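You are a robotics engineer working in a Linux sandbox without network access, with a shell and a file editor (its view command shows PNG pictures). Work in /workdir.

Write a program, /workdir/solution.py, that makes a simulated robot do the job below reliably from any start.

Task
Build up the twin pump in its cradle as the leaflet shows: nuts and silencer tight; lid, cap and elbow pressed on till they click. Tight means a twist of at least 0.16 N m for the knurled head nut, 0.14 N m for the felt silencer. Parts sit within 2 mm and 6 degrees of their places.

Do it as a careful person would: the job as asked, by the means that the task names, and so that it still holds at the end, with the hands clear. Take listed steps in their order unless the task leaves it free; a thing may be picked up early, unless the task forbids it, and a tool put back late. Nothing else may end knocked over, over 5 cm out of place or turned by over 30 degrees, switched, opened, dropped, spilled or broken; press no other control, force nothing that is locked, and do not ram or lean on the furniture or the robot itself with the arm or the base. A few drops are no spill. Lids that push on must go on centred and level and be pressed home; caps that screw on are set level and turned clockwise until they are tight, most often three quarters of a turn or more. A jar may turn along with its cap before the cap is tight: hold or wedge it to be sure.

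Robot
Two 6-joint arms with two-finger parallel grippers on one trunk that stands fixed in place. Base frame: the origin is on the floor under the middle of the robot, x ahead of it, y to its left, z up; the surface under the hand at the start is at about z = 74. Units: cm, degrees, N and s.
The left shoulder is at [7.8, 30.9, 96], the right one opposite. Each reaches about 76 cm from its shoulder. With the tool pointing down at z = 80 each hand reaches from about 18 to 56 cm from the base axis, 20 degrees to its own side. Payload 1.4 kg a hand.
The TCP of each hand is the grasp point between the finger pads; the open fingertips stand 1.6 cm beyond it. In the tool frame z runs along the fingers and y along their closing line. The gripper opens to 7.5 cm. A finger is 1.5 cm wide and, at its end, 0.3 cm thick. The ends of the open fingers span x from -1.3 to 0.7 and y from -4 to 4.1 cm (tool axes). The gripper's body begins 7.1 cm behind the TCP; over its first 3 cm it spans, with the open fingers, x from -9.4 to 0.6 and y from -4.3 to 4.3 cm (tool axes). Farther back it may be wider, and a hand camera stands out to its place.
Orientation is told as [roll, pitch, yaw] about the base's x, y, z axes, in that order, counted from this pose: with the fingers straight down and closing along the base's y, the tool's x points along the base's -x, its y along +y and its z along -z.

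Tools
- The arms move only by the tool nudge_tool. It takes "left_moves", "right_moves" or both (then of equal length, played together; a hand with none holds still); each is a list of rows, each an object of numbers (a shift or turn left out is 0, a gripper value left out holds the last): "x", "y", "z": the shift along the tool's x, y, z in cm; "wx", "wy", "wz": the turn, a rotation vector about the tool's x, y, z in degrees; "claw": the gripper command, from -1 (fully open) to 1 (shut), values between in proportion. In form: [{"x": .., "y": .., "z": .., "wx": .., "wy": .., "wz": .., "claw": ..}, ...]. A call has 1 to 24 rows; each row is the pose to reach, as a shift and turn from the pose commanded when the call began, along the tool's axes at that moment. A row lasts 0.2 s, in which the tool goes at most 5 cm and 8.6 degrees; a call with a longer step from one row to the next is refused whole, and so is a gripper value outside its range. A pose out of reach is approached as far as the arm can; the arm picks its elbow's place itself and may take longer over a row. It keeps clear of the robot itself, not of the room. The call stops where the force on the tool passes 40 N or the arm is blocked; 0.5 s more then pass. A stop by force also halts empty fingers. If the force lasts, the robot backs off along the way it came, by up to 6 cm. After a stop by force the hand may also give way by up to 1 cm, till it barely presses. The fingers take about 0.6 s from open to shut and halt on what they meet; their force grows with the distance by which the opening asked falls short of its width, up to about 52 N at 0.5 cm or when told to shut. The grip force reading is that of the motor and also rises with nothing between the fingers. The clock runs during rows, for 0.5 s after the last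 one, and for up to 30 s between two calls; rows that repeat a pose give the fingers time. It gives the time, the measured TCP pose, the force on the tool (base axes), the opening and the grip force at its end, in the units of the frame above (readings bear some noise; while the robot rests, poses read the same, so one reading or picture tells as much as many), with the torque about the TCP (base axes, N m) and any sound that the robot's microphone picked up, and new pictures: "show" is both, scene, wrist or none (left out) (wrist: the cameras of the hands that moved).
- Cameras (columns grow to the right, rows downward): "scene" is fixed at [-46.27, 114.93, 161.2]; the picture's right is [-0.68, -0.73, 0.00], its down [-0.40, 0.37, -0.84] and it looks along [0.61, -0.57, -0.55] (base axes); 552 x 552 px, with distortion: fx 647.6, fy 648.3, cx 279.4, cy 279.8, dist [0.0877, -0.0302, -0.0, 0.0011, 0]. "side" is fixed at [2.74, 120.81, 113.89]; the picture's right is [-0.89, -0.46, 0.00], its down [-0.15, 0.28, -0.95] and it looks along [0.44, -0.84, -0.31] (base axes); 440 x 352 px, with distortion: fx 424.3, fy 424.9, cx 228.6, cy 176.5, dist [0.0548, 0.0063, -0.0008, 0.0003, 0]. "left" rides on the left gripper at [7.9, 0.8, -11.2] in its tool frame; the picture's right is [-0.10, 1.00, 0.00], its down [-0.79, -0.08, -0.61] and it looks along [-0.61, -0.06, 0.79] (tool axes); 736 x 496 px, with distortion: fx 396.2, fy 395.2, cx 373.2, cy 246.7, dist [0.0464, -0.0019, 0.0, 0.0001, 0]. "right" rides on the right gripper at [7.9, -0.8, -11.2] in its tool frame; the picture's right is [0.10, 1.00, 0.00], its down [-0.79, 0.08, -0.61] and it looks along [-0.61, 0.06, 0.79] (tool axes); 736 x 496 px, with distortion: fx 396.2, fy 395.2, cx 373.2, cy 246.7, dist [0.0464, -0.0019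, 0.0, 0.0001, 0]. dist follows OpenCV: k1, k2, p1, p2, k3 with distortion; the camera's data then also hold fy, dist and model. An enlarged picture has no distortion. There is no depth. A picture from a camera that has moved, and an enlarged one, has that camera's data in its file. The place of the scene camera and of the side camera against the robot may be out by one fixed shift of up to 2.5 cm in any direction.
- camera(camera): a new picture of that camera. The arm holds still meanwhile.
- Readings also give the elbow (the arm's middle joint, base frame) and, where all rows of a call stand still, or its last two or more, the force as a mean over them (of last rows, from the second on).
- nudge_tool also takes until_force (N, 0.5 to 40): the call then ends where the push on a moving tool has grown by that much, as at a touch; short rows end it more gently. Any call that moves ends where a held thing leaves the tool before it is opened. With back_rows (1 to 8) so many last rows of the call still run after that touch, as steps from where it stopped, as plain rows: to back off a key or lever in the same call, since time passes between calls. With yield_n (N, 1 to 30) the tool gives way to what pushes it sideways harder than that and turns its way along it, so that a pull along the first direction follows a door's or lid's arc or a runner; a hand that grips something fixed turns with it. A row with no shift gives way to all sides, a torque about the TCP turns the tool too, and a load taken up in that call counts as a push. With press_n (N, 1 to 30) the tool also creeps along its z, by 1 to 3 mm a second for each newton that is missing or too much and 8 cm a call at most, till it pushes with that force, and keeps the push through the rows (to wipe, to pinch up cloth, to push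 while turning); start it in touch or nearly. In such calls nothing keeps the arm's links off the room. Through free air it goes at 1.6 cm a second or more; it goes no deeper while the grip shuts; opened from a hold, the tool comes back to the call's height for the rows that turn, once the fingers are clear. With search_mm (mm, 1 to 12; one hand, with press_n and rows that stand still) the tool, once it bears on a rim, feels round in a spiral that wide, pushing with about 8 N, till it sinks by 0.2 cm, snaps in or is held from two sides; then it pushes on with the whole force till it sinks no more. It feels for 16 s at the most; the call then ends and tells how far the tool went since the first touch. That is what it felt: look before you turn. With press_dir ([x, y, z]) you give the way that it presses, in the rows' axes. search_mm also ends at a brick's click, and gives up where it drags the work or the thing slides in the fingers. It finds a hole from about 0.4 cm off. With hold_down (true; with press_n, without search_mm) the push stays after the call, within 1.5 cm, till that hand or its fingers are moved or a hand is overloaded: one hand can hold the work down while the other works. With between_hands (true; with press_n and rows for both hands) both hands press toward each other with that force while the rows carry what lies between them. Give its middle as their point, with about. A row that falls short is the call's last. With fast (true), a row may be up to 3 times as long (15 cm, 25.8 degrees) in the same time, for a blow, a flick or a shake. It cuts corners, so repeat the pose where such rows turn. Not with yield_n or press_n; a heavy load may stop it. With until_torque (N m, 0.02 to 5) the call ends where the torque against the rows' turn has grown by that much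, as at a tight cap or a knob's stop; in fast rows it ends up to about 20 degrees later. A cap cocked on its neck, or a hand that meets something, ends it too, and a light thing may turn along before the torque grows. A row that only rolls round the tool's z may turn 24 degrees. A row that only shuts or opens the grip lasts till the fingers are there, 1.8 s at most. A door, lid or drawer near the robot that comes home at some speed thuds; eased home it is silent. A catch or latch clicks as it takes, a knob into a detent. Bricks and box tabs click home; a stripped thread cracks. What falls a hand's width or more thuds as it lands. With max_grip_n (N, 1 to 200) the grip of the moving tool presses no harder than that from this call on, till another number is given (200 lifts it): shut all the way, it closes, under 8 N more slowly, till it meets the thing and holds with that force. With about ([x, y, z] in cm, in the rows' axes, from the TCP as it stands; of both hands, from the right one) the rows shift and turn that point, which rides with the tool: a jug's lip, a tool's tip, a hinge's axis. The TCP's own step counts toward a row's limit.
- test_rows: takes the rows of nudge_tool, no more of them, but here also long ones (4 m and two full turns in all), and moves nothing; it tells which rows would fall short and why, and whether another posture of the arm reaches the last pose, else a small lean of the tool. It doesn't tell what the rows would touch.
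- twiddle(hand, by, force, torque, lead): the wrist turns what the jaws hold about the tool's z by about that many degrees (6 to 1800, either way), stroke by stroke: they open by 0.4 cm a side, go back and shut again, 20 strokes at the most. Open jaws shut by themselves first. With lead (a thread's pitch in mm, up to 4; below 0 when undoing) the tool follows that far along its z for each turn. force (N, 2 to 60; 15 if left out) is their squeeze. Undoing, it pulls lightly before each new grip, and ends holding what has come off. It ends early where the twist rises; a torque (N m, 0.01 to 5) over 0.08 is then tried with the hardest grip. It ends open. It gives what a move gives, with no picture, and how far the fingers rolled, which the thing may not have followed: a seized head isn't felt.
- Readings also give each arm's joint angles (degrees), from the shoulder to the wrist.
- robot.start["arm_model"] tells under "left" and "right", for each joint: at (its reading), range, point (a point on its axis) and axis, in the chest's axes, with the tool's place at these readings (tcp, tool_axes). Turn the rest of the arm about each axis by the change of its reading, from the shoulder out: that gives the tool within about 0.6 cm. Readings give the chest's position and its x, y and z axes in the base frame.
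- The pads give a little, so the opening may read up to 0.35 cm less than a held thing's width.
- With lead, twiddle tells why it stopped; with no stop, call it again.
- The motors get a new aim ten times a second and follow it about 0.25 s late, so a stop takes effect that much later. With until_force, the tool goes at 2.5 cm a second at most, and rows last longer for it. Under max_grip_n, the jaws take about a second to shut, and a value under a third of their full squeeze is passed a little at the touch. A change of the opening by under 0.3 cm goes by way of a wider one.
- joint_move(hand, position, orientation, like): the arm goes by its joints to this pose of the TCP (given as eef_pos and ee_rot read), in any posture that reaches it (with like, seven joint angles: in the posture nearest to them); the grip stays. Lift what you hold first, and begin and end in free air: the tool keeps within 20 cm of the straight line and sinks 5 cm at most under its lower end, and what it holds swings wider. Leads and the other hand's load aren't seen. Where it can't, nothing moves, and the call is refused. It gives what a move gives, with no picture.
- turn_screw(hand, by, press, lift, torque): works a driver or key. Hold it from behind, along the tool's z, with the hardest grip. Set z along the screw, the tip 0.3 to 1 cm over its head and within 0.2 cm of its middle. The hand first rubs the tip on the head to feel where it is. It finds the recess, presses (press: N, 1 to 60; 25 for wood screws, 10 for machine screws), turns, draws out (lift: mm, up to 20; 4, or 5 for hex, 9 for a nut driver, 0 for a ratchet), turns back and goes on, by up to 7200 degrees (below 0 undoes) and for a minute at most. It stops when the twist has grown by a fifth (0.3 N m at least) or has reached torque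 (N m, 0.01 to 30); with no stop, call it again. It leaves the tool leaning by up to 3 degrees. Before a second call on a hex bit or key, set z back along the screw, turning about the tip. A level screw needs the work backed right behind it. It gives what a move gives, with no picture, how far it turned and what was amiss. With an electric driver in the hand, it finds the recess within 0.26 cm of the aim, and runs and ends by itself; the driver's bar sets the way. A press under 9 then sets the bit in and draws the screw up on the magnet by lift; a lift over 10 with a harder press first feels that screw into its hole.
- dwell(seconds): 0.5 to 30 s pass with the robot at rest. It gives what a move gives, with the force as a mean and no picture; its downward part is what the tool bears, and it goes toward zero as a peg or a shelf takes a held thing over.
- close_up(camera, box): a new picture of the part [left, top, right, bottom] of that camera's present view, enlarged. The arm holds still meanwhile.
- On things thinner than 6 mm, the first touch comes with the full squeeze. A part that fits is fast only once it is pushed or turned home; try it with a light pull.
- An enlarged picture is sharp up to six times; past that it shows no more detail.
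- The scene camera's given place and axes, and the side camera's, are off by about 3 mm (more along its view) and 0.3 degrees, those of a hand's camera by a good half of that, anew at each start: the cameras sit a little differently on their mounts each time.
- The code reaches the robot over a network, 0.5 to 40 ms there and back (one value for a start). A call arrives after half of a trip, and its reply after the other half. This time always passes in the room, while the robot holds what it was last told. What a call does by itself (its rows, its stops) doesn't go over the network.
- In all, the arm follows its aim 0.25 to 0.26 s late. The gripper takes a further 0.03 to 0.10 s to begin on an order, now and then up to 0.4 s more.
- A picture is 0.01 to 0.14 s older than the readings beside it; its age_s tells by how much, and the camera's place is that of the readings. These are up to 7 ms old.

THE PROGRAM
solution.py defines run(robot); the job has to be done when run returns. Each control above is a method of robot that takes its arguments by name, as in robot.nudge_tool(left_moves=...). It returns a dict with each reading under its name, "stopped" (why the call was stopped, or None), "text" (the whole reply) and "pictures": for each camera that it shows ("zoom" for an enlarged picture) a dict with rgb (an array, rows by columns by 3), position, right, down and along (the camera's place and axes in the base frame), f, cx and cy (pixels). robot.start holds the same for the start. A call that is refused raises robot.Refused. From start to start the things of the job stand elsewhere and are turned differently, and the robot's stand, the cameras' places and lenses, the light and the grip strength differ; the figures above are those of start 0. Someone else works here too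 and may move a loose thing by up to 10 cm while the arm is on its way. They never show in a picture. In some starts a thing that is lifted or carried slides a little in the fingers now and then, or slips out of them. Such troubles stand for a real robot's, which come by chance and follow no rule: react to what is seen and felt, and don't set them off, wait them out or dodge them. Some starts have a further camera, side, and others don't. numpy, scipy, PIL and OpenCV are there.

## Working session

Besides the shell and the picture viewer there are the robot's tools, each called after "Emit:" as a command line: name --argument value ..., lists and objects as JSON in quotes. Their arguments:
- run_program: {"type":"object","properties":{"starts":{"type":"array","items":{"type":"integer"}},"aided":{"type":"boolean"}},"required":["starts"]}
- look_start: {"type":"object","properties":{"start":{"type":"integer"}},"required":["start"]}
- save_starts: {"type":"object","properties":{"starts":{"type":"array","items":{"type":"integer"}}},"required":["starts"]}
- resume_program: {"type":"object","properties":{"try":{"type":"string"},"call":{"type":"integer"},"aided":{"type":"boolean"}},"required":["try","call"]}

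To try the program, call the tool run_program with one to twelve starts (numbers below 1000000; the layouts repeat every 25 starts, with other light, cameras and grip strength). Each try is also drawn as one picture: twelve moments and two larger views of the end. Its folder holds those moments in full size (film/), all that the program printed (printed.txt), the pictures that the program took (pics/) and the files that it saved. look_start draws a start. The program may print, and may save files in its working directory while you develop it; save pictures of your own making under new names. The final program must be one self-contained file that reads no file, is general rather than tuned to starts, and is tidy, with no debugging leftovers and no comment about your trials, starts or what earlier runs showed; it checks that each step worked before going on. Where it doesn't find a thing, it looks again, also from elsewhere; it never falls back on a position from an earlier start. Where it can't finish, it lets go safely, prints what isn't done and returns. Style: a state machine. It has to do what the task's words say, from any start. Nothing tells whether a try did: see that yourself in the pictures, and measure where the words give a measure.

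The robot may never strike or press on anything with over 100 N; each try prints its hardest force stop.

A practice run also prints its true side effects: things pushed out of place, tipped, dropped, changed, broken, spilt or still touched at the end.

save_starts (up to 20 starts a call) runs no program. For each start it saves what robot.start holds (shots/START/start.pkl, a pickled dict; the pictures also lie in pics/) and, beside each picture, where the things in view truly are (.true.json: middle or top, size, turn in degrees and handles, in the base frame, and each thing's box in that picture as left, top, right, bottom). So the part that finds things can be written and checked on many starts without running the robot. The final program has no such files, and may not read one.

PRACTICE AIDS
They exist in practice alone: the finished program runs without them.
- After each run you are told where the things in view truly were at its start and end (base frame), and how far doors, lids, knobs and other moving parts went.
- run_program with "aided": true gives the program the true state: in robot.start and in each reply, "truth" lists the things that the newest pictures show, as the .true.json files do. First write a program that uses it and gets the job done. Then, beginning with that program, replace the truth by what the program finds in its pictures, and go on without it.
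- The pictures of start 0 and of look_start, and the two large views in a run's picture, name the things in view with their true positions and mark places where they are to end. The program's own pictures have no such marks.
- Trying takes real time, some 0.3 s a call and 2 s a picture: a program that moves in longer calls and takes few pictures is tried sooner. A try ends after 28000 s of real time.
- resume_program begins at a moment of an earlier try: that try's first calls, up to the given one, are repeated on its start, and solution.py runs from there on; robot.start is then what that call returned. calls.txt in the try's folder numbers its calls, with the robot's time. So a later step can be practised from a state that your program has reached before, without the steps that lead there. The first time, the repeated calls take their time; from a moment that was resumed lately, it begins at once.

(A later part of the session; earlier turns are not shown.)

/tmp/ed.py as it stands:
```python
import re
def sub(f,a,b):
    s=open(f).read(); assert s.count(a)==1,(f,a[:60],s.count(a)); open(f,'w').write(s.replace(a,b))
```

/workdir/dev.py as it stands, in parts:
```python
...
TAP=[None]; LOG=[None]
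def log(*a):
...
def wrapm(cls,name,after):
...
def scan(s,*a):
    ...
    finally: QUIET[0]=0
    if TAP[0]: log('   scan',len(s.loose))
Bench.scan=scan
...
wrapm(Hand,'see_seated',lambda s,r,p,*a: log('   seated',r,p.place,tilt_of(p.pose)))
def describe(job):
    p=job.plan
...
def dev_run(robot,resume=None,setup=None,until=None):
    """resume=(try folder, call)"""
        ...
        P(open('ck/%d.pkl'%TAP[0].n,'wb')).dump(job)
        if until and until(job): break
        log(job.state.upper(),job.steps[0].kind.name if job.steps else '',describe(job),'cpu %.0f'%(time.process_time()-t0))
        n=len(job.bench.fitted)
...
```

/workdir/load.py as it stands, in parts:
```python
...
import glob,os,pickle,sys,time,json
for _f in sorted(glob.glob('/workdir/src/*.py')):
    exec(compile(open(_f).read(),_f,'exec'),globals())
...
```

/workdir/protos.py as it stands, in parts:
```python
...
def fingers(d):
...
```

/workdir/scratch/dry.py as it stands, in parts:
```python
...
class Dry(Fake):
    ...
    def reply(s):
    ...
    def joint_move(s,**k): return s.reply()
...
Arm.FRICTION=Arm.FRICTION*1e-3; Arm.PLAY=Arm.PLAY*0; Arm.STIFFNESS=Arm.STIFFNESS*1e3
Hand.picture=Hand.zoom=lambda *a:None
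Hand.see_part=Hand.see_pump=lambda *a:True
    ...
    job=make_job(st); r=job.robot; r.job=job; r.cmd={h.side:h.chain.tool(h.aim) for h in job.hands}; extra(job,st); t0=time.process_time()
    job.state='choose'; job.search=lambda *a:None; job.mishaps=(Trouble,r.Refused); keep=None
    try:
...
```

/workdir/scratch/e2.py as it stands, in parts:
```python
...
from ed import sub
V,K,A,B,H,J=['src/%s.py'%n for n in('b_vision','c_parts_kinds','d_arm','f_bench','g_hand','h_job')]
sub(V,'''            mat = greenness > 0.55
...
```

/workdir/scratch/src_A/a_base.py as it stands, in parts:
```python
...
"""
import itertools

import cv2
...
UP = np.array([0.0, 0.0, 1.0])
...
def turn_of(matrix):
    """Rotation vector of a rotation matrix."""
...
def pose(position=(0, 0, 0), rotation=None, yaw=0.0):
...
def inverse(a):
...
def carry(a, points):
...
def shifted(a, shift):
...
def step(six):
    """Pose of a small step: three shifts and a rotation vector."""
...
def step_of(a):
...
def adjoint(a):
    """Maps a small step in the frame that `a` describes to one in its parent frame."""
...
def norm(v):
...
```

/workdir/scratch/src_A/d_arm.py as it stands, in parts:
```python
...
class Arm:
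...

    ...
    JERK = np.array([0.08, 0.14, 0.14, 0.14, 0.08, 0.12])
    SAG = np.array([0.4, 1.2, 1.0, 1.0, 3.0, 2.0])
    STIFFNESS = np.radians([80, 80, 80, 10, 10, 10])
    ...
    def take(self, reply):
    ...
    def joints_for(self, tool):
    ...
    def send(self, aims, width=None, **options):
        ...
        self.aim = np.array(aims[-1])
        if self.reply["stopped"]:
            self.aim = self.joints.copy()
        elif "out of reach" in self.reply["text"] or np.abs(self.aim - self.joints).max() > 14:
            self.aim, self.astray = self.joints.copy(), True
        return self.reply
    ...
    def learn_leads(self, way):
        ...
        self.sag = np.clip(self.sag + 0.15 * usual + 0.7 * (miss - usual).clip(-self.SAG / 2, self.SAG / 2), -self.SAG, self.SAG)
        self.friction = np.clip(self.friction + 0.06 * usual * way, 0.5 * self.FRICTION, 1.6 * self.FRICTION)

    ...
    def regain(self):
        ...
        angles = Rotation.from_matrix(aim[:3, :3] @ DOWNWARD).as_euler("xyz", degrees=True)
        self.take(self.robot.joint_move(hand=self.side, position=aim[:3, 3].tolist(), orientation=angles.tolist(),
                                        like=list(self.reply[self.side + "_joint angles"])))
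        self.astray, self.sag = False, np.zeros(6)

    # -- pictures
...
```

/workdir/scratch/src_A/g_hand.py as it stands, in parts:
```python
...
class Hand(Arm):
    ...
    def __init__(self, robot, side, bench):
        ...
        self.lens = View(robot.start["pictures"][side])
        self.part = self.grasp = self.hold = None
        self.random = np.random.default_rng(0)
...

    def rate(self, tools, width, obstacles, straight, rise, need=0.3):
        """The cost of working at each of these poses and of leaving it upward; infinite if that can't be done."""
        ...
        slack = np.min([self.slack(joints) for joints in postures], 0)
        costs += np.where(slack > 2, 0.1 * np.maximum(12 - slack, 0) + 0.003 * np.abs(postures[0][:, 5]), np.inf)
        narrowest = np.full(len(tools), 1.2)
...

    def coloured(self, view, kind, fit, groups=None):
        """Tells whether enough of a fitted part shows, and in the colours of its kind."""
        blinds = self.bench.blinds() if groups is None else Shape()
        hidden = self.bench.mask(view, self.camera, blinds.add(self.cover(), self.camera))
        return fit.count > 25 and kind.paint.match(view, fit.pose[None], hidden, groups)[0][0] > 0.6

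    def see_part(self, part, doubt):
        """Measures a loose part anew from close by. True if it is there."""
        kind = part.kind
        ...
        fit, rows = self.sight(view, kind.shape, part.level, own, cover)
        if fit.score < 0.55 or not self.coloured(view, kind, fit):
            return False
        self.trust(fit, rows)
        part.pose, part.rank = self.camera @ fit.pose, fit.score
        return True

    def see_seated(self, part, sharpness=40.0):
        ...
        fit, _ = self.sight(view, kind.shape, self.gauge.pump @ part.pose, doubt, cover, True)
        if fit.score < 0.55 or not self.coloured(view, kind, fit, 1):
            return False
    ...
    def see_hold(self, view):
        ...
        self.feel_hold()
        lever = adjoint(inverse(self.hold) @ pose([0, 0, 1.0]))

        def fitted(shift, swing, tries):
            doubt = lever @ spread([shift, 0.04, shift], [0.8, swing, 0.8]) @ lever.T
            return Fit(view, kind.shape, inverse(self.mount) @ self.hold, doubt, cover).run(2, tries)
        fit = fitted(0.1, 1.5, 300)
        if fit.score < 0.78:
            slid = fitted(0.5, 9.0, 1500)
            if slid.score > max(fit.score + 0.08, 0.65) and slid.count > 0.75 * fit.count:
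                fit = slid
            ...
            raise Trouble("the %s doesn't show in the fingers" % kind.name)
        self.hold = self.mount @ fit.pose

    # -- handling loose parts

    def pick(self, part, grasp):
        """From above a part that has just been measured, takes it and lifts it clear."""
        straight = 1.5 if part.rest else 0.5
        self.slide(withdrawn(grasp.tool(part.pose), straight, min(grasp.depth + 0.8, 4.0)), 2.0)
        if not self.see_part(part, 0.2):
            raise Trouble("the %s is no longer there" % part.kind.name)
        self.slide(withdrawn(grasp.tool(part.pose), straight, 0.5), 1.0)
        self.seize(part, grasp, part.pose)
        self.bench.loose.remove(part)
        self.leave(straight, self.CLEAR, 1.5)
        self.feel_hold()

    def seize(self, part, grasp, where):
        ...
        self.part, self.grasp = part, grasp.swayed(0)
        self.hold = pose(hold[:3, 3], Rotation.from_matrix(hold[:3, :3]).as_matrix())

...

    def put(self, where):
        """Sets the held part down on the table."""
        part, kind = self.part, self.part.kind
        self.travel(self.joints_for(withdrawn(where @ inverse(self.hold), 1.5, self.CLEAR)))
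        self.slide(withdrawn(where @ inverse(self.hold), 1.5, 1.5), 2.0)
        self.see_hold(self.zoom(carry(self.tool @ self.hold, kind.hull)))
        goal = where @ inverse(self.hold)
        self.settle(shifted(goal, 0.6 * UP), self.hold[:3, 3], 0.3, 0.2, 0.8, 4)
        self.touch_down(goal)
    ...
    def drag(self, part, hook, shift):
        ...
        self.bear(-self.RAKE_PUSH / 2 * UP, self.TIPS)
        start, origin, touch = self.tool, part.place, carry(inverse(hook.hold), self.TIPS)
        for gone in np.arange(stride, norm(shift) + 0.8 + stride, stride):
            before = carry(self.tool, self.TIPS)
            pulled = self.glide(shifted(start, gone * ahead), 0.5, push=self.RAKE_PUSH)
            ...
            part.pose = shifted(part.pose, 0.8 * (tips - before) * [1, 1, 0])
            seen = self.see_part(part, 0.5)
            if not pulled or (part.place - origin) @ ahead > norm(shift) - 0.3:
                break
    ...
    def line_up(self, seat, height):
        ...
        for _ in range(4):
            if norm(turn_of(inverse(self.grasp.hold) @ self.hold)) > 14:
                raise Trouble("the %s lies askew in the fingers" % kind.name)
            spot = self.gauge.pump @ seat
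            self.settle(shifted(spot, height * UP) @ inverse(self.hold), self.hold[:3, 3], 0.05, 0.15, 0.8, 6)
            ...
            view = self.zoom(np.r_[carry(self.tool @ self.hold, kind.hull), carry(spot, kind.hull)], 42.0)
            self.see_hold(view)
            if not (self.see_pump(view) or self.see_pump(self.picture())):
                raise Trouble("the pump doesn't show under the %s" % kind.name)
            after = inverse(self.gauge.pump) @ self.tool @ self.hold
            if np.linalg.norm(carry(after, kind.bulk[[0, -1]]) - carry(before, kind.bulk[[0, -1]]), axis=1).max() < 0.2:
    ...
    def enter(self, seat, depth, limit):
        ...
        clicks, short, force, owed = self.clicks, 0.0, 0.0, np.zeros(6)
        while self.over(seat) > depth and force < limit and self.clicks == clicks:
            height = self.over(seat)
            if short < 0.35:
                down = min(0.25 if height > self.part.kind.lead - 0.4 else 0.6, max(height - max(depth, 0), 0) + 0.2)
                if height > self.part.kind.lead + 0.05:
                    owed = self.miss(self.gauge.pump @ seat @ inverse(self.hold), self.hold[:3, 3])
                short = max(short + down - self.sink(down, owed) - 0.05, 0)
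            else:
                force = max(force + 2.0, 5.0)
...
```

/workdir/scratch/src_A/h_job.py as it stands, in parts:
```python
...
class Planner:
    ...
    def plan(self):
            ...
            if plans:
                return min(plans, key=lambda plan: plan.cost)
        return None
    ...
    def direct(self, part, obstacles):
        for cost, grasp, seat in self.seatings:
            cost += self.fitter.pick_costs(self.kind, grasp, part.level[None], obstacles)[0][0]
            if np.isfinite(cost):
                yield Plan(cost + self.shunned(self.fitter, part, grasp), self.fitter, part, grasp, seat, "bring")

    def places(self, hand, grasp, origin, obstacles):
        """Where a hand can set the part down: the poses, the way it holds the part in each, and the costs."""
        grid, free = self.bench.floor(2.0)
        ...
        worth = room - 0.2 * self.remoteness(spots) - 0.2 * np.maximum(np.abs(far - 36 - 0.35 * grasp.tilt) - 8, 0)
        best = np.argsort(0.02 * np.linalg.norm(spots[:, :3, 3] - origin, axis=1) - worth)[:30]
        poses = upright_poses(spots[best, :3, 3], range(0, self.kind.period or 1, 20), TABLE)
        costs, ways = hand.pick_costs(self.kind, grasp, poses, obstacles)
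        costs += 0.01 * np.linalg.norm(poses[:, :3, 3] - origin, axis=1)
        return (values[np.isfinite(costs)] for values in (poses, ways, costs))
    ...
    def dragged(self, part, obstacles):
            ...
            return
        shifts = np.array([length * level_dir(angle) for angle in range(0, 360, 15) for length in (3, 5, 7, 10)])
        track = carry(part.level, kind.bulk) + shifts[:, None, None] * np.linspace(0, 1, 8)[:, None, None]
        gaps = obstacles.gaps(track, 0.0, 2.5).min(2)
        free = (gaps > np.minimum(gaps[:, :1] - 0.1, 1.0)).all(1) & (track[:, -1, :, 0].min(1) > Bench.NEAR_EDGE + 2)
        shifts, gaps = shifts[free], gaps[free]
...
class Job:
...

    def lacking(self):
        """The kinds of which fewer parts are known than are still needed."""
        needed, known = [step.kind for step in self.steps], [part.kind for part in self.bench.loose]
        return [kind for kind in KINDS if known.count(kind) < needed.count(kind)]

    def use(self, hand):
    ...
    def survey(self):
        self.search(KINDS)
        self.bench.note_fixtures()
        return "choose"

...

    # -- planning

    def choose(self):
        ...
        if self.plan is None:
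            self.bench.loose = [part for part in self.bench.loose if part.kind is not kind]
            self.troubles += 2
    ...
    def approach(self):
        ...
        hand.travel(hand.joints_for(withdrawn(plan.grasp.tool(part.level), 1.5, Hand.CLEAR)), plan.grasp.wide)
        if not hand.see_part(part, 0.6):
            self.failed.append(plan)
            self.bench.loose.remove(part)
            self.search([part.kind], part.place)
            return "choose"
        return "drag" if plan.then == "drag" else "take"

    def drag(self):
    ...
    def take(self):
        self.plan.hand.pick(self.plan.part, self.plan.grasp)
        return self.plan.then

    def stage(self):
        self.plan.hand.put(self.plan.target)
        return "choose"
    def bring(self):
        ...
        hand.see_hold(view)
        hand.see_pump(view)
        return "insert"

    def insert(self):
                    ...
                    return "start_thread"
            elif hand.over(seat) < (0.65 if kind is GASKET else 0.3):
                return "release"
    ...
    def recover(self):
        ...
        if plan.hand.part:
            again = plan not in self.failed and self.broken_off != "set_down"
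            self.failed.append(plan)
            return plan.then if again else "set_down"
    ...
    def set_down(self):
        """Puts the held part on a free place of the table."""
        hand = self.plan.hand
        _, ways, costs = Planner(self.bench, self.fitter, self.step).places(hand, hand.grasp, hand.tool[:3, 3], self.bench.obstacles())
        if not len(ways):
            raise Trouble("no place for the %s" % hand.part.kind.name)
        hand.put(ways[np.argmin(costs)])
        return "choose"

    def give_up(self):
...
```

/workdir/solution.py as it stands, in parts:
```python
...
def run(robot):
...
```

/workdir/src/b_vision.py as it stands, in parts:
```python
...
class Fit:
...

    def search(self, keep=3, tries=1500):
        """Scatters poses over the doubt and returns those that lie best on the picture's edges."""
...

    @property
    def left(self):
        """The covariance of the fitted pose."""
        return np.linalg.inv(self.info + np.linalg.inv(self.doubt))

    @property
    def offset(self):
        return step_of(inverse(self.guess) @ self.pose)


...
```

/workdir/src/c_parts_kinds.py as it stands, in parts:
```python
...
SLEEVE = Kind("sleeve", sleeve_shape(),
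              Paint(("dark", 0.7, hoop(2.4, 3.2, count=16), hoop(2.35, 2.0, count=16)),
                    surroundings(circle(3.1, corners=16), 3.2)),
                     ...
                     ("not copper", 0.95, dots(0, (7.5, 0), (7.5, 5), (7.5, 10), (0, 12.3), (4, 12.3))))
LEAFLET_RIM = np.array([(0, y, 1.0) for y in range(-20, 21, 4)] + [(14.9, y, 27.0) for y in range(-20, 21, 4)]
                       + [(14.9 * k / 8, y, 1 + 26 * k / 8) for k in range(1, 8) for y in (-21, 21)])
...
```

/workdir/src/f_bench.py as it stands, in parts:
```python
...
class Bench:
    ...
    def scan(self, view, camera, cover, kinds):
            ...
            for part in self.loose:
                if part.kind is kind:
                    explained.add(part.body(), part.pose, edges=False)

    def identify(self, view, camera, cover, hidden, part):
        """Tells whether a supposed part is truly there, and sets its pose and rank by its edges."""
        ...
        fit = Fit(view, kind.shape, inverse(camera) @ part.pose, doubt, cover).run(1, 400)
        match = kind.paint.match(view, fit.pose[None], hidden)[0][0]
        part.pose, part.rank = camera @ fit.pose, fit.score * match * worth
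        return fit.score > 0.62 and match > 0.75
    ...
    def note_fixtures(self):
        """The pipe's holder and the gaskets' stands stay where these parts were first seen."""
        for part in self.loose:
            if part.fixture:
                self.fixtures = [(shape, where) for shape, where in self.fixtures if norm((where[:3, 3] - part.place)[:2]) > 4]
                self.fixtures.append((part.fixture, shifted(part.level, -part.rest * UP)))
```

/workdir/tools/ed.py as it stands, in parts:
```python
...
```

```bash
cd /workdir && cat > scratch/e3.py <<'E'
import sys; sys.path.insert(0,'tools')
from ed import sub
V,K,A,B,H,J=['src/%s.py'%n for n in('b_vision','c_parts_kinds','d_arm','f_bench','g_hand','h_job')]
sub(K,'Paint(("dark", 0.7, hoop(2.4, 3.2','Paint(("plain", 0.7, hoop(2.4, 3.2')
# arm
sub(A,'''        if self.reply["stopped"]:
            self.aim = self.joints.copy()
        elif "out of reach" in self.reply["text"] or np.abs(self.aim - self.joints).max() > 14:
''','''        if self.reply["stopped"] or "out of reach" in self.reply["text"] or np.abs(self.aim - self.joints).max() > 14:
''')
sub(A,'SAG = np.array([0.4, 1.2, 1.0, 1.0, 3.0, 2.0])','SAG = np.array([0.5, 1.4, 1.3, 1.5, 3.0, 2.0])')
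sub(A,'''        self.friction = np.clip(self.friction''','''        self.astray = self.astray or (np.abs(self.sag) >= self.SAG).any()
        self.friction = np.clip(self.friction''')
# hand
sub(H,'self.part = self.grasp = self.hold = None','self.part = self.grasp = self.hold = self.first_hold = None')
sub(H,'''        """Tells whether enough of a fitted part shows, and in the colours of its kind."""
        blinds = self.bench.blinds() if groups is None else Shape()
        hidden = self.bench.mask(view, self.camera, blinds.add(self.cover(), self.camera))
        return fit.count > 25 and kind.paint.match(view, fit.pose[None], hidden, groups)[0][0] > 0.6
''','''        """Tells whether a fitted part shows in the colours of its kind, or in the first few of them."""
        hidden = self.bench.mask(view, self.camera, blinds.add(self.cover(), self.camera))
        return kind.paint.match(view, fit.pose[None], hidden, groups)[0][0] > 0.6
''')
sub(H,'def coloured(self, view, kind, fit, groups=None):','def coloured(self, view, kind, fit, blinds, groups):')
sub(H,'''        """Measures a loose part anew from close by. True if it is there."""''','''        """Measures a loose part anew from close by. True if it is there, False if not, None if too much of it is hidden."""''')
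sub(H,'''        if fit.score < 0.55 or not self.coloured(view, kind, fit):
            return False
        self.trust(fit, rows)
        part.pose, part.rank = self.camera @ fit.pose, fit.score
''','''        if fit.count < 25:
            return None
        plainly = fit.score > 0.8 and fit.count > 50
        if fit.score < 0.55 or not self.coloured(view, kind, fit, self.bench.blinds(), 1 if plainly else None):
            return False
        self.trust(fit, rows)
        part.pose, part.rank, part.belief = self.camera @ fit.pose, fit.score, Part.SURE
''')
sub(H,'''        if fit.score < 0.55 or not self.coloured(view, kind, fit, 1):''','''        if fit.score < 0.55 or fit.count < 25 or not self.coloured(view, kind, fit, Shape(), 1):''')
sub(H,'''    def see_part(self''','''    def look_around(self, kinds):
        """Brings what is known of the table up to date with a new picture, and returns the picture."""
        view = self.picture()
        self.see_pump(view)
        self.bench.note_leaflet(view, self.camera, self.cover())
        self.bench.scan(view, self.camera, self.cover(), kinds)
        return view

    def see_part(self''')
sub(H,'''        lever = adjoint(inverse(self.hold) @ pose([0, 0, 1.0]))
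''','''        lever = adjoint(inverse(self.first_hold) @ pose([0, 0, 1.0]))
''')
sub(H,'inverse(self.mount) @ self.hold, doubt, cover).run(2, tries)','inverse(self.mount) @ self.first_hold, doubt, cover).run(2, tries)')
sub(H,'''            slid = fitted(0.5, 9.0, 1500)
''','''            slid = fitted(0.6, 10.0, 1500)
''')
sub(H,'''        self.hold = self.mount @ fit.pose

''','''        self.hold = self.mount @ fit.pose
        if norm(fit.offset[:3]) > 0.3 or norm(fit.offset[3:]) > 4:
            self.first_hold = self.hold

    @property
    def askew(self):
        """Whether the held part has turned, or slid aside or too deep into the fingers."""
        slid = step_of(inverse(self.grasp.hold) @ self.hold)
        return norm(slid[3:]) > 10 or norm(slid[:2]) > 0.9 or slid[2] > 0.45

    @property
    def barely_holds(self):
        return (inverse(self.grasp.hold) @ self.hold)[2, 3] < -max(0.5 * self.grasp.depth, 0.3)

''')
sub(H,'''        if not self.see_part(part, 0.2):
            raise Trouble("the %s is no longer''','''        if self.see_part(part, 0.2) is False:
            raise Trouble("the %s is no longer''')
sub(H,'''        self.leave(straight, self.CLEAR, 1.5)
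        self.feel_hold()
''','''        self.leave(straight, self.CLEAR, 1.5)
        self.see_hold(self.zoom(carry(self.tool @ self.hold, part.kind.hull + np.sign(part.kind.hull - 0.1))))
''')
sub(H,'''        self.hold = pose(hold[:3, 3], Rot''','''        self.hold = self.first_hold = pose(hold[:3, 3], Rot''')
sub(H,'''    def put(self, where):
        """Sets the held part down on the table."""
        part, kind = self.part, self.part.kind
        self.travel(self.joints_for(withdrawn(where @ inverse(self.hold), 1.5, self.CLEAR)))
        self.slide(withdrawn(where @ inverse(self.hold), 1.5, 1.5), 2.0)
        self.see_hold(self.zoom(carry(self.tool @ self.hold, kind.hull)))
        goal = where @ inverse(self.hold)
''','''    def has_room(self, tools, width, without=None):
        """Tells whether the hand can still come down to these poses, by what is known now."""
        return np.isfinite(self.rate(np.array(tools), width, self.bench.obstacles(without), 1.5, self.CLEAR, 0.1, 0.5)).all()

    def put(self, where, kinds):
        """Sets the held part down on the table, after a look for parts of these kinds in its way."""
        part = self.part
        self.travel(self.joints_for(withdrawn(where @ inverse(self.hold), 1.5, self.CLEAR)))
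        self.see_hold(self.look_around(kinds))
        goal = where @ inverse(self.hold)
        if not self.has_room([goal], self.grasp.wide) or any(Part(part.kind, where).clashes(each) for each in self.bench.loose):
            raise Trouble("the %s can't be set down here" % part.kind.name)
        self.slide(withdrawn(goal, 1.5, 1.5), 2.0)
        self.feel_hold()
''')
sub(H,'''    def rate(self, tools, width, obstacles, straight, rise, need=0.3):''','''    def rate(self, tools, width, obstacles, straight, rise, need=0.3, spare=2.0):''')
sub(H,'np.where(slack > 2, 0.1','np.where(slack > spare, 0.1')
sub(H,'''carry(inverse(hook.hold), self.TIPS)
        for gone''','''carry(inverse(hook.hold), self.TIPS)
        seen = True
        for gone''')
sub(H,'''            seen = self.see_part(part, 0.5)
            if not pulled or (part.place''','''            seen_before, seen = seen, self.see_part(part, 0.5)
            if not (pulled and (seen or seen_before)) or (part.place''')
sub(H,'''            if norm(turn_of(inverse(self.grasp.hold) @ self.hold)) > 14:
                raise Trouble("the %s lies askew in the fingers" % kind.name)
            spot''','''            spot''')
sub(H,'''            self.see_hold(view)
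            if not (self.see_pump(view)''','''            self.see_hold(view)
            if self.askew:
                raise Trouble("the %s lies askew in the fingers" % kind.name)
            if not (self.see_pump(view)''')
sub(H,'''        while self.over(seat) > depth and force < limit and self.clicks == clicks:
            height = self.over(seat)
            if short < 0.35:
                down = min(0.25 if height > self.part.kind.lead - 0.4 else 0.6, max(height - max(depth, 0), 0) + 0.2)
                if height > self.part.kind.lead + 0.05:
                    owed = self.miss(self.gauge.pump @ seat @ inverse(self.hold), self.hold[:3, 3])
                short = max(short + down - self.sink(down, owed) - 0.05, 0)
''','''        for _ in range(60):
            height, lead = self.over(seat), self.part.kind.lead
            if height <= depth or force >= limit or self.clicks > clicks:
                break
            if short < 0.35:
                down = min(0.25 if height > lead - 0.4 else 0.6, max(height - max(depth, 0), 0) + 0.2)
                if height > lead + 0.05:
                    owed = self.miss(self.gauge.pump @ seat @ inverse(self.hold), self.hold[:3, 3])
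                sank = max(self.sink(down, owed), 0)
                short = max(short + (down - sank) * (0.5 if self.over(seat) > lead + 0.3 else 1) - 0.05, 0)
''')
# job
sub(J,'''            cost += self.fitter.pick_costs(self.kind, grasp, part.level[None], obstacles)[0][0]
''','''            cost += self.fitter.pick_costs(self.kind, grasp, part.level[None], obstacles)[0][0]
''')
sub(J,'''                return min(plans, key=lambda plan: plan.cost)''','''                return min(plans, key=lambda plan: plan.cost + 5 * (plan.part.belief < 2))''')
sub(J,'''    def places(self, hand, grasp, origin, obstacles):
        """Where a hand can set the part down: the poses, the way it holds the part in each, and the costs."""''',
'''    def places(self, hand, grasp, origin, obstacles, toll=0.015):
        """Where a hand can set the part down: the poses, the way it holds the part in each, and the costs.

        Each cm from the origin costs `toll`.
        """''')
sub(J,'np.argsort(0.02 * np.linalg.norm(spots','np.argsort(toll * np.linalg.norm(spots')
sub(J,'costs += 0.01 * np.linalg.norm(poses','costs += toll * np.linalg.norm(poses')
sub(J,'for length in (3, 5, 7, 10)])','for length in (3, 5, 7, 10, 13)])')
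sub(J,'(gaps > np.minimum(gaps[:, :1] - 0.1, 1.0)).all(1)','(gaps > np.minimum(0.5 * gaps[:, :1] - 0.1, 1.0)).all(1)')
sub(J,'''    def lacking(self):
        """The kinds of which fewer parts are known than are still needed."""
        needed, known = [step.kind for step in self.steps], [part.kind for part in self.bench.loose]
        return [kind for kind in KINDS if known.count(kind) < needed.count(kind)]
''','''    @property
    def needed(self):
        return [step.kind for step in self.steps]

    def lacking(self, belief=1):
        """The kinds of which fewer parts are known so well than are still needed."""
        known = [part.kind for part in self.bench.loose if part.belief >= belief]
        return [kind for kind in KINDS if known.count(kind) < self.needed.count(kind)]
''')
sub(J,'''        self.search(KINDS)
        self.bench.note_fixtures()
''','''        self.search(KINDS, belief=2)
        doubted = self.lacking(2)
        self.bench.loose = [part for part in self.bench.loose if part.belief > 1 or part.kind in doubted]
''')
s=open(J).read(); a=s.index('    def search(self'); b=s.index('    # -- planning')
s=s[:a]+'''    def search(self, kinds, near=None, belief=1):
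        """Looks over the table with both hands till each part of these kinds has been seen `belief` times."""
        if not set(kinds) & set(self.lacking(belief)):
            return
        grid, free = self.bench.floor(2.0)
        cells = grid[free] + UP
        need = np.ones(len(cells)) if near is None else 0.02 + (np.linalg.norm(cells - near, axis=1) < 13)
        offers, heeded = {}, []
        for hand in self.hands:
            postures = hand.outlooks()
            offers[hand] = postures, hand.sees(postures, cells, self.bench.blinds())
        last = next((hand for hand in self.hands if hand is getattr(self.plan, "hand", None)), self.fitter.other)
        for _ in range(28):
            gains = {hand: offers[hand][1] @ need * (1 if hand is last else 0.5) for hand in self.hands}
            last = max(self.hands, key=lambda hand: gains[hand].max())
            joints, values = (offer[np.argmax(gains[last])] for offer in offers[last])
            need *= 1 - 0.95 * np.sqrt(values)
            values[:] = 0
            self.use(last).travel(joints, Arm.OPEN)
            last.look_around(self.needed)
            wanted = set(kinds) & set(self.lacking(belief))
            if not wanted:
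                return
            for part in self.bench.loose:
                spot = np.linalg.norm(cells - part.place, axis=1) < 3
                if part.belief < belief and part not in heeded:
                    need[spot] += 4
                    heeded.append(part)
                elif part.belief >= belief:
                    need[spot] = 0

'''+s[b:]
open(J,'w').write(s)
sub(J,'''[part for part in self.bench.loose if part.kind is not kind]''','''[part for part in self.bench.loose if part.kind is not kind and part.belief > 1]''')
sub(J,'''        if not hand.see_part(part, 0.6):
            self.failed.append(plan)
            self.bench.loose.remove(part)
            self.search([part.kind], part.place)
            return "choose"
        return "drag" if plan.then == "drag" else "take"
''','''        before = part.place
        hand.look_around(self.needed)
        seen = hand.see_part(part, 0.6)
        self.bench.loose = [other for other in self.bench.loose if other is not part and not (seen and other.clashes(part))]
        if seen is not False:
            self.bench.loose.append(part)
        if not seen:
            self.failed.append(plan)
            self.search([part.kind], before)
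            return "choose"
        tool = plan.grasp.tool(part.level)
        tools = [tool, shifted(tool, plan.target)] if plan.then == "drag" else [tool]
        if norm(part.place - before) > 1.5 or not hand.has_room(tools, plan.grasp.wide, part):
            return "choose"
        return "drag" if plan.then == "drag" else "take"
''')
sub(J,'''        self.plan.hand.pick(self.plan.part, self.plan.grasp)
        return self.plan.then
''','''        hand, part = self.plan.hand, self.plan.part
        hand.pick(part, self.plan.grasp)
        if hand.askew or hand.barely_holds:
            print("the %s has slid in the fingers" % part.kind.name)
            return "set_down"
        return self.plan.then
''')
sub(J,'self.plan.hand.put(self.plan.target)','self.plan.hand.put(self.plan.target, self.needed)')
sub(J,'''        hand.see_pump(view)
        return "insert"
''','''        hand.see_pump(view)
        return "set_down" if hand.askew else "insert"
''')
sub(J,'''            elif hand.over(seat) < (0.65 if kind is GASKET else 0.3):''','''            elif hand.over(seat) < min(kind.lead - 0.3, 0.65):''')
sub(J,'''            again = plan not in self.failed and self.broken_off != "set_down"
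''','''            again = plan not in self.failed and self.broken_off != "set_down" and not plan.hand.askew
''')
sub(J,'''        """Puts the held part on a free place of the table."""
        hand = self.plan.hand
        _, ways, costs = Planner(self.bench, self.fitter, self.step).places(hand, hand.grasp, hand.tool[:3, 3], self.bench.obstacles())
        if not len(ways):
            raise Trouble("no place for the %s" % hand.part.kind.name)
        hand.put(ways[np.argmin(costs)])
        return "choose"
''','''        """Puts the held part on a free place of the table, nearby if it can."""
        hand, planner = self.plan.hand, Planner(self.bench, self.fitter, self.step)
        as_held = Grasp(hand.hold, hand.grasp.width, hand.grasp.tilt, hand.grasp.depth)
        for toll in (0.3, 0.015):
            _, ways, costs = planner.places(hand, as_held, carry(hand.tool, hand.hold[:3, 3]), self.bench.obstacles(), toll)
            if len(ways):
                hand.put(ways[np.argmin(costs)], self.needed)
                return "choose"
        raise Trouble("no place for the %s" % hand.part.kind.name)
''')
sub(B,'''        self.bench_dummy''' if 0 else '''                if part.kind is kind:
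                    explained.add(part.body(), part.pose, edges=False)
''','''                if part.kind is kind:
                    explained.add(part.body(), part.pose, edges=False)
        self.note_fixtures()
''')
sub(B,'''        """The pipe's holder and the gaskets' stands stay where these parts were first seen."""
        for part in self.loose:
            if part.fixture:
''','''        """The pipe's holder and the gaskets' stands stay where these parts were seen on them."""
        for part in self.loose:
            if part.fixture and part.belief > 1:
''')
E
./py scratch/e3.py && ./py -c "import load" && sed -n 1,60p scratch/offline.py
```

```text
"""offline Job with true layout; no robot"""
from load import *
from room import truth,centre
class Fake:
    class Refused(Exception): pass
    def __init__(s,st): s.start=pickle.load(open('/workdir/shots/%d/start.pkl'%st,'rb'))
NM={'sleeve':SLEEVE,'plate':PLATE,'reed':REED,'gasket':GASKET,'black':BLACK_HEAD,'silver':SILVER_HEAD,'pipe':PIPE,'capacitor':CAPACITOR,'nut':NUT,'silencer':SILENCER}
def make_job(st):
    job=Job(Fake(st)); b=job.bench; C=centre(st)
    b.gauge.state[:]=0
    b.place_pump(pose(C)); v=View(job.robot.start['pictures']['scene'])
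    f=b.find_pump(v,v.stated); b.note_leaflet(v,b.gauge.pump@inverse(f.pose),Shape())
    for t in truth(st):
        k=[v for n,v in NM.items() if n in t['name']][0]
        rest={GASKET:1.7,PIPE:0.3}.get(k,0.0)
        b.loose.append(Part(k,pose([*t['centre'][:2],TABLE+rest],yaw=t['yaw']+90+180*(k is SILVER_HEAD)),rest))
    b.note_fixtures(); job.fitter=job.hands[0 if C[1]>0 else 1]
    for h in job.hands:
        sg=h.chain.sign; h.joints=h.joints_for(pose([22,-52*sg,102],leaning(-50*sg,5))); h.aim=h.joints.copy()
    return job
if __name__=='__main__':
  for st in map(int,sys.argv[1:]):
    job=make_job(st); out=[]; t0=time.process_time(); worst=0
    while job.steps:
        k=job.step.kind; seat=job.step.seat
        for rnd in range(6):
            parts=[p for p in job.bench.loose if p.kind is k]
            if not parts: break
            t1=time.process_time(); P=Planner(job.bench,job.fitter,job.step)
            if not P.seatings: out.append('NOSEAT '+k.name); break
            pl=P.plan(); worst=max(worst,time.process_time()-t1)
            if pl is None or rnd==5:
                part=parts[0]; r=[np.hypot(*(part.place-h.chain.foot)[:2]) for h in job.hands]; h=job.hands[np.argmin(r)]
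                out.append('FAIL:%s(%.0f,%.0f r%.0f yaw%.0f)'%(k.name,*(part.place-job.bench.gauge.pump[:3,3])[:2],min(r),wrap(yaw_of(part.pose)-heading(part.place-h.chain.foot),180)))
                job.bench.loose.remove(part); break
            if pl.then=='bring': job.bench.loose.remove(pl.part); break
            out.append('%s:%s%s%d'%(pl.then[0],k.name[:3],pl.hand.side[0].upper(),pl.grasp.tilt))
            if pl.then=="drag": out[-1]+="(r%.0f,%.0f,d%.1f c%.0f)"%(np.hypot(*(pl.part.place-pl.hand.chain.foot)[:2]),norm(pl.target),pl.grasp.depth,pl.cost); pl.part.pose=shifted(pl.part.pose,pl.target)
            else: pl.part.pose,pl.part.rest=pl.target,0.0
        job.bench.fitted.append(Part(k,seat)); job.steps.pop(0)
    print(st,job.bench.gauge.pump[:2,3].round(),' '.join(out),'%.0fs/%.0f'%(time.process_time()-t0,worst),flush=True)
```

```bash
cd /workdir && cat > scratch/e4.py <<'E'
import sys; sys.path.insert(0,'tools')
from ed import sub
V,K,A,B,H,J=['src/%s.py'%n for n in('b_vision','c_parts_kinds','d_arm','f_bench','g_hand','h_job')]
sub(K,'''LEAFLET_RIM =''','''STAND_PAINT = Paint(("not mat", 0.7, AROUND_PLAN - UP))
LEAFLET_RIM =''')
sub(B,'''        match = kind.paint.match(view, fit.pose[None], hidden)[0][0]
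''','''        paints = [kind.paint, STAND_PAINT] if part.fixture is STAND else [kind.paint]
        match = min(paint.match(view, fit.pose[None], hidden)[0][0] for paint in paints)
''')
sub(A,'''        self.take(self.robot.joint_move(hand=self.side, position=aim[:3, 3].tolist(), orientation=angles.tolist(),
                                        like=list(self.reply[self.side + "_joint angles"])))
        self.astray, self.sag = False, np.zeros(6)
''','''        with contextlib.suppress(self.robot.Refused):
            self.take(self.robot.joint_move(hand=self.side, position=aim[:3, 3].tolist(), orientation=angles.tolist(),
                                            like=list(self.reply[self.side + "_joint angles"])))
            self.astray, self.sag = False, np.zeros(6)
''')
sub('src/a_base.py','import itertools\n','import contextlib\nimport itertools\n')
sub('load.py',"glob.glob('/workdir/src/*.py')","glob.glob(os.environ.get('SRC','/workdir/src')+'/*.py')")
sub('dev.py',"        if until and until(job): break\n","        if until and until(job) or os.path.exists('/workdir/STOP') or os.path.exists('STOP'): break\n")
sub('dev.py',"log('   scan',len(s.loose))","log('   scan',len(s.loose),'sure',sum(p.belief>1 for p in s.loose),[(p.kind.name,p.place[:2].round().tolist()) for p in s.loose if p.belief<2 and TAP[0].n>80][:3])")
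sub('dev.py',"def describe(job):","wrapm(Arm,'regain',lambda s,r: log('   regain',s.astray,s.aim-s.joints))\ndef describe(job):")
sub('scratch/dry.py','Hand.picture=Hand.zoom=lambda *a:None','Hand.picture=Hand.zoom=Hand.look_around=lambda *a:None')
sub('scratch/dry.py',"job.search=lambda *a:None;","job.search=lambda *a:None; [setattr(p,'belief',4) for p in job.bench.loose];")
sub('scratch/offline.py','    b.note_fixtures();','    for p in b.loose: p.belief=4\n    b.note_fixtures();')
E
./py scratch/e4.py && cat py && (timeout 500 ./py scratch/dry.py 13 > tmp_a.txt 2>&1 & timeout 500 ./py scratch/dry.py 18 > tmp_b.txt 2>&1; wait); tail -8 tmp_a.txt tmp_b.txt | cut -c1-200
```

```text
#!/bin/bash
PYTHONPATH=/workdir:/workdir/scratch:$PYTHONPATH exec python3 "$@"
tail: option used in invalid context -- 8
```

```bash
cd /workdir && cat tmp_a.txt tmp_b.txt | tail -n 16 | cut -c1-200
```

```text
The pump is built up.
== 13 20  calls 621 t 964 cpu 141
The pump is built up.
== 18 20  calls 594 t 911 cpu 121
```

```bash
cd /workdir && cat > tools/freeze.sh <<'E'
#!/bin/bash
# freezes src for a dev batch and writes the dev stub
cd /workdir; rm -rf frozen STOP; cp -r src frozen
cat > solution.py <<'P'
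import os, sys
sys.path[:0] = ['/workdir/scratch', '/workdir']
os.environ['SRC'] = '/workdir/frozen'
from dev import *


def run(robot):
    dev_run(robot)
P
E
chmod +x tools/freeze.sh; tools/freeze.sh
```

```text
(no output)
```

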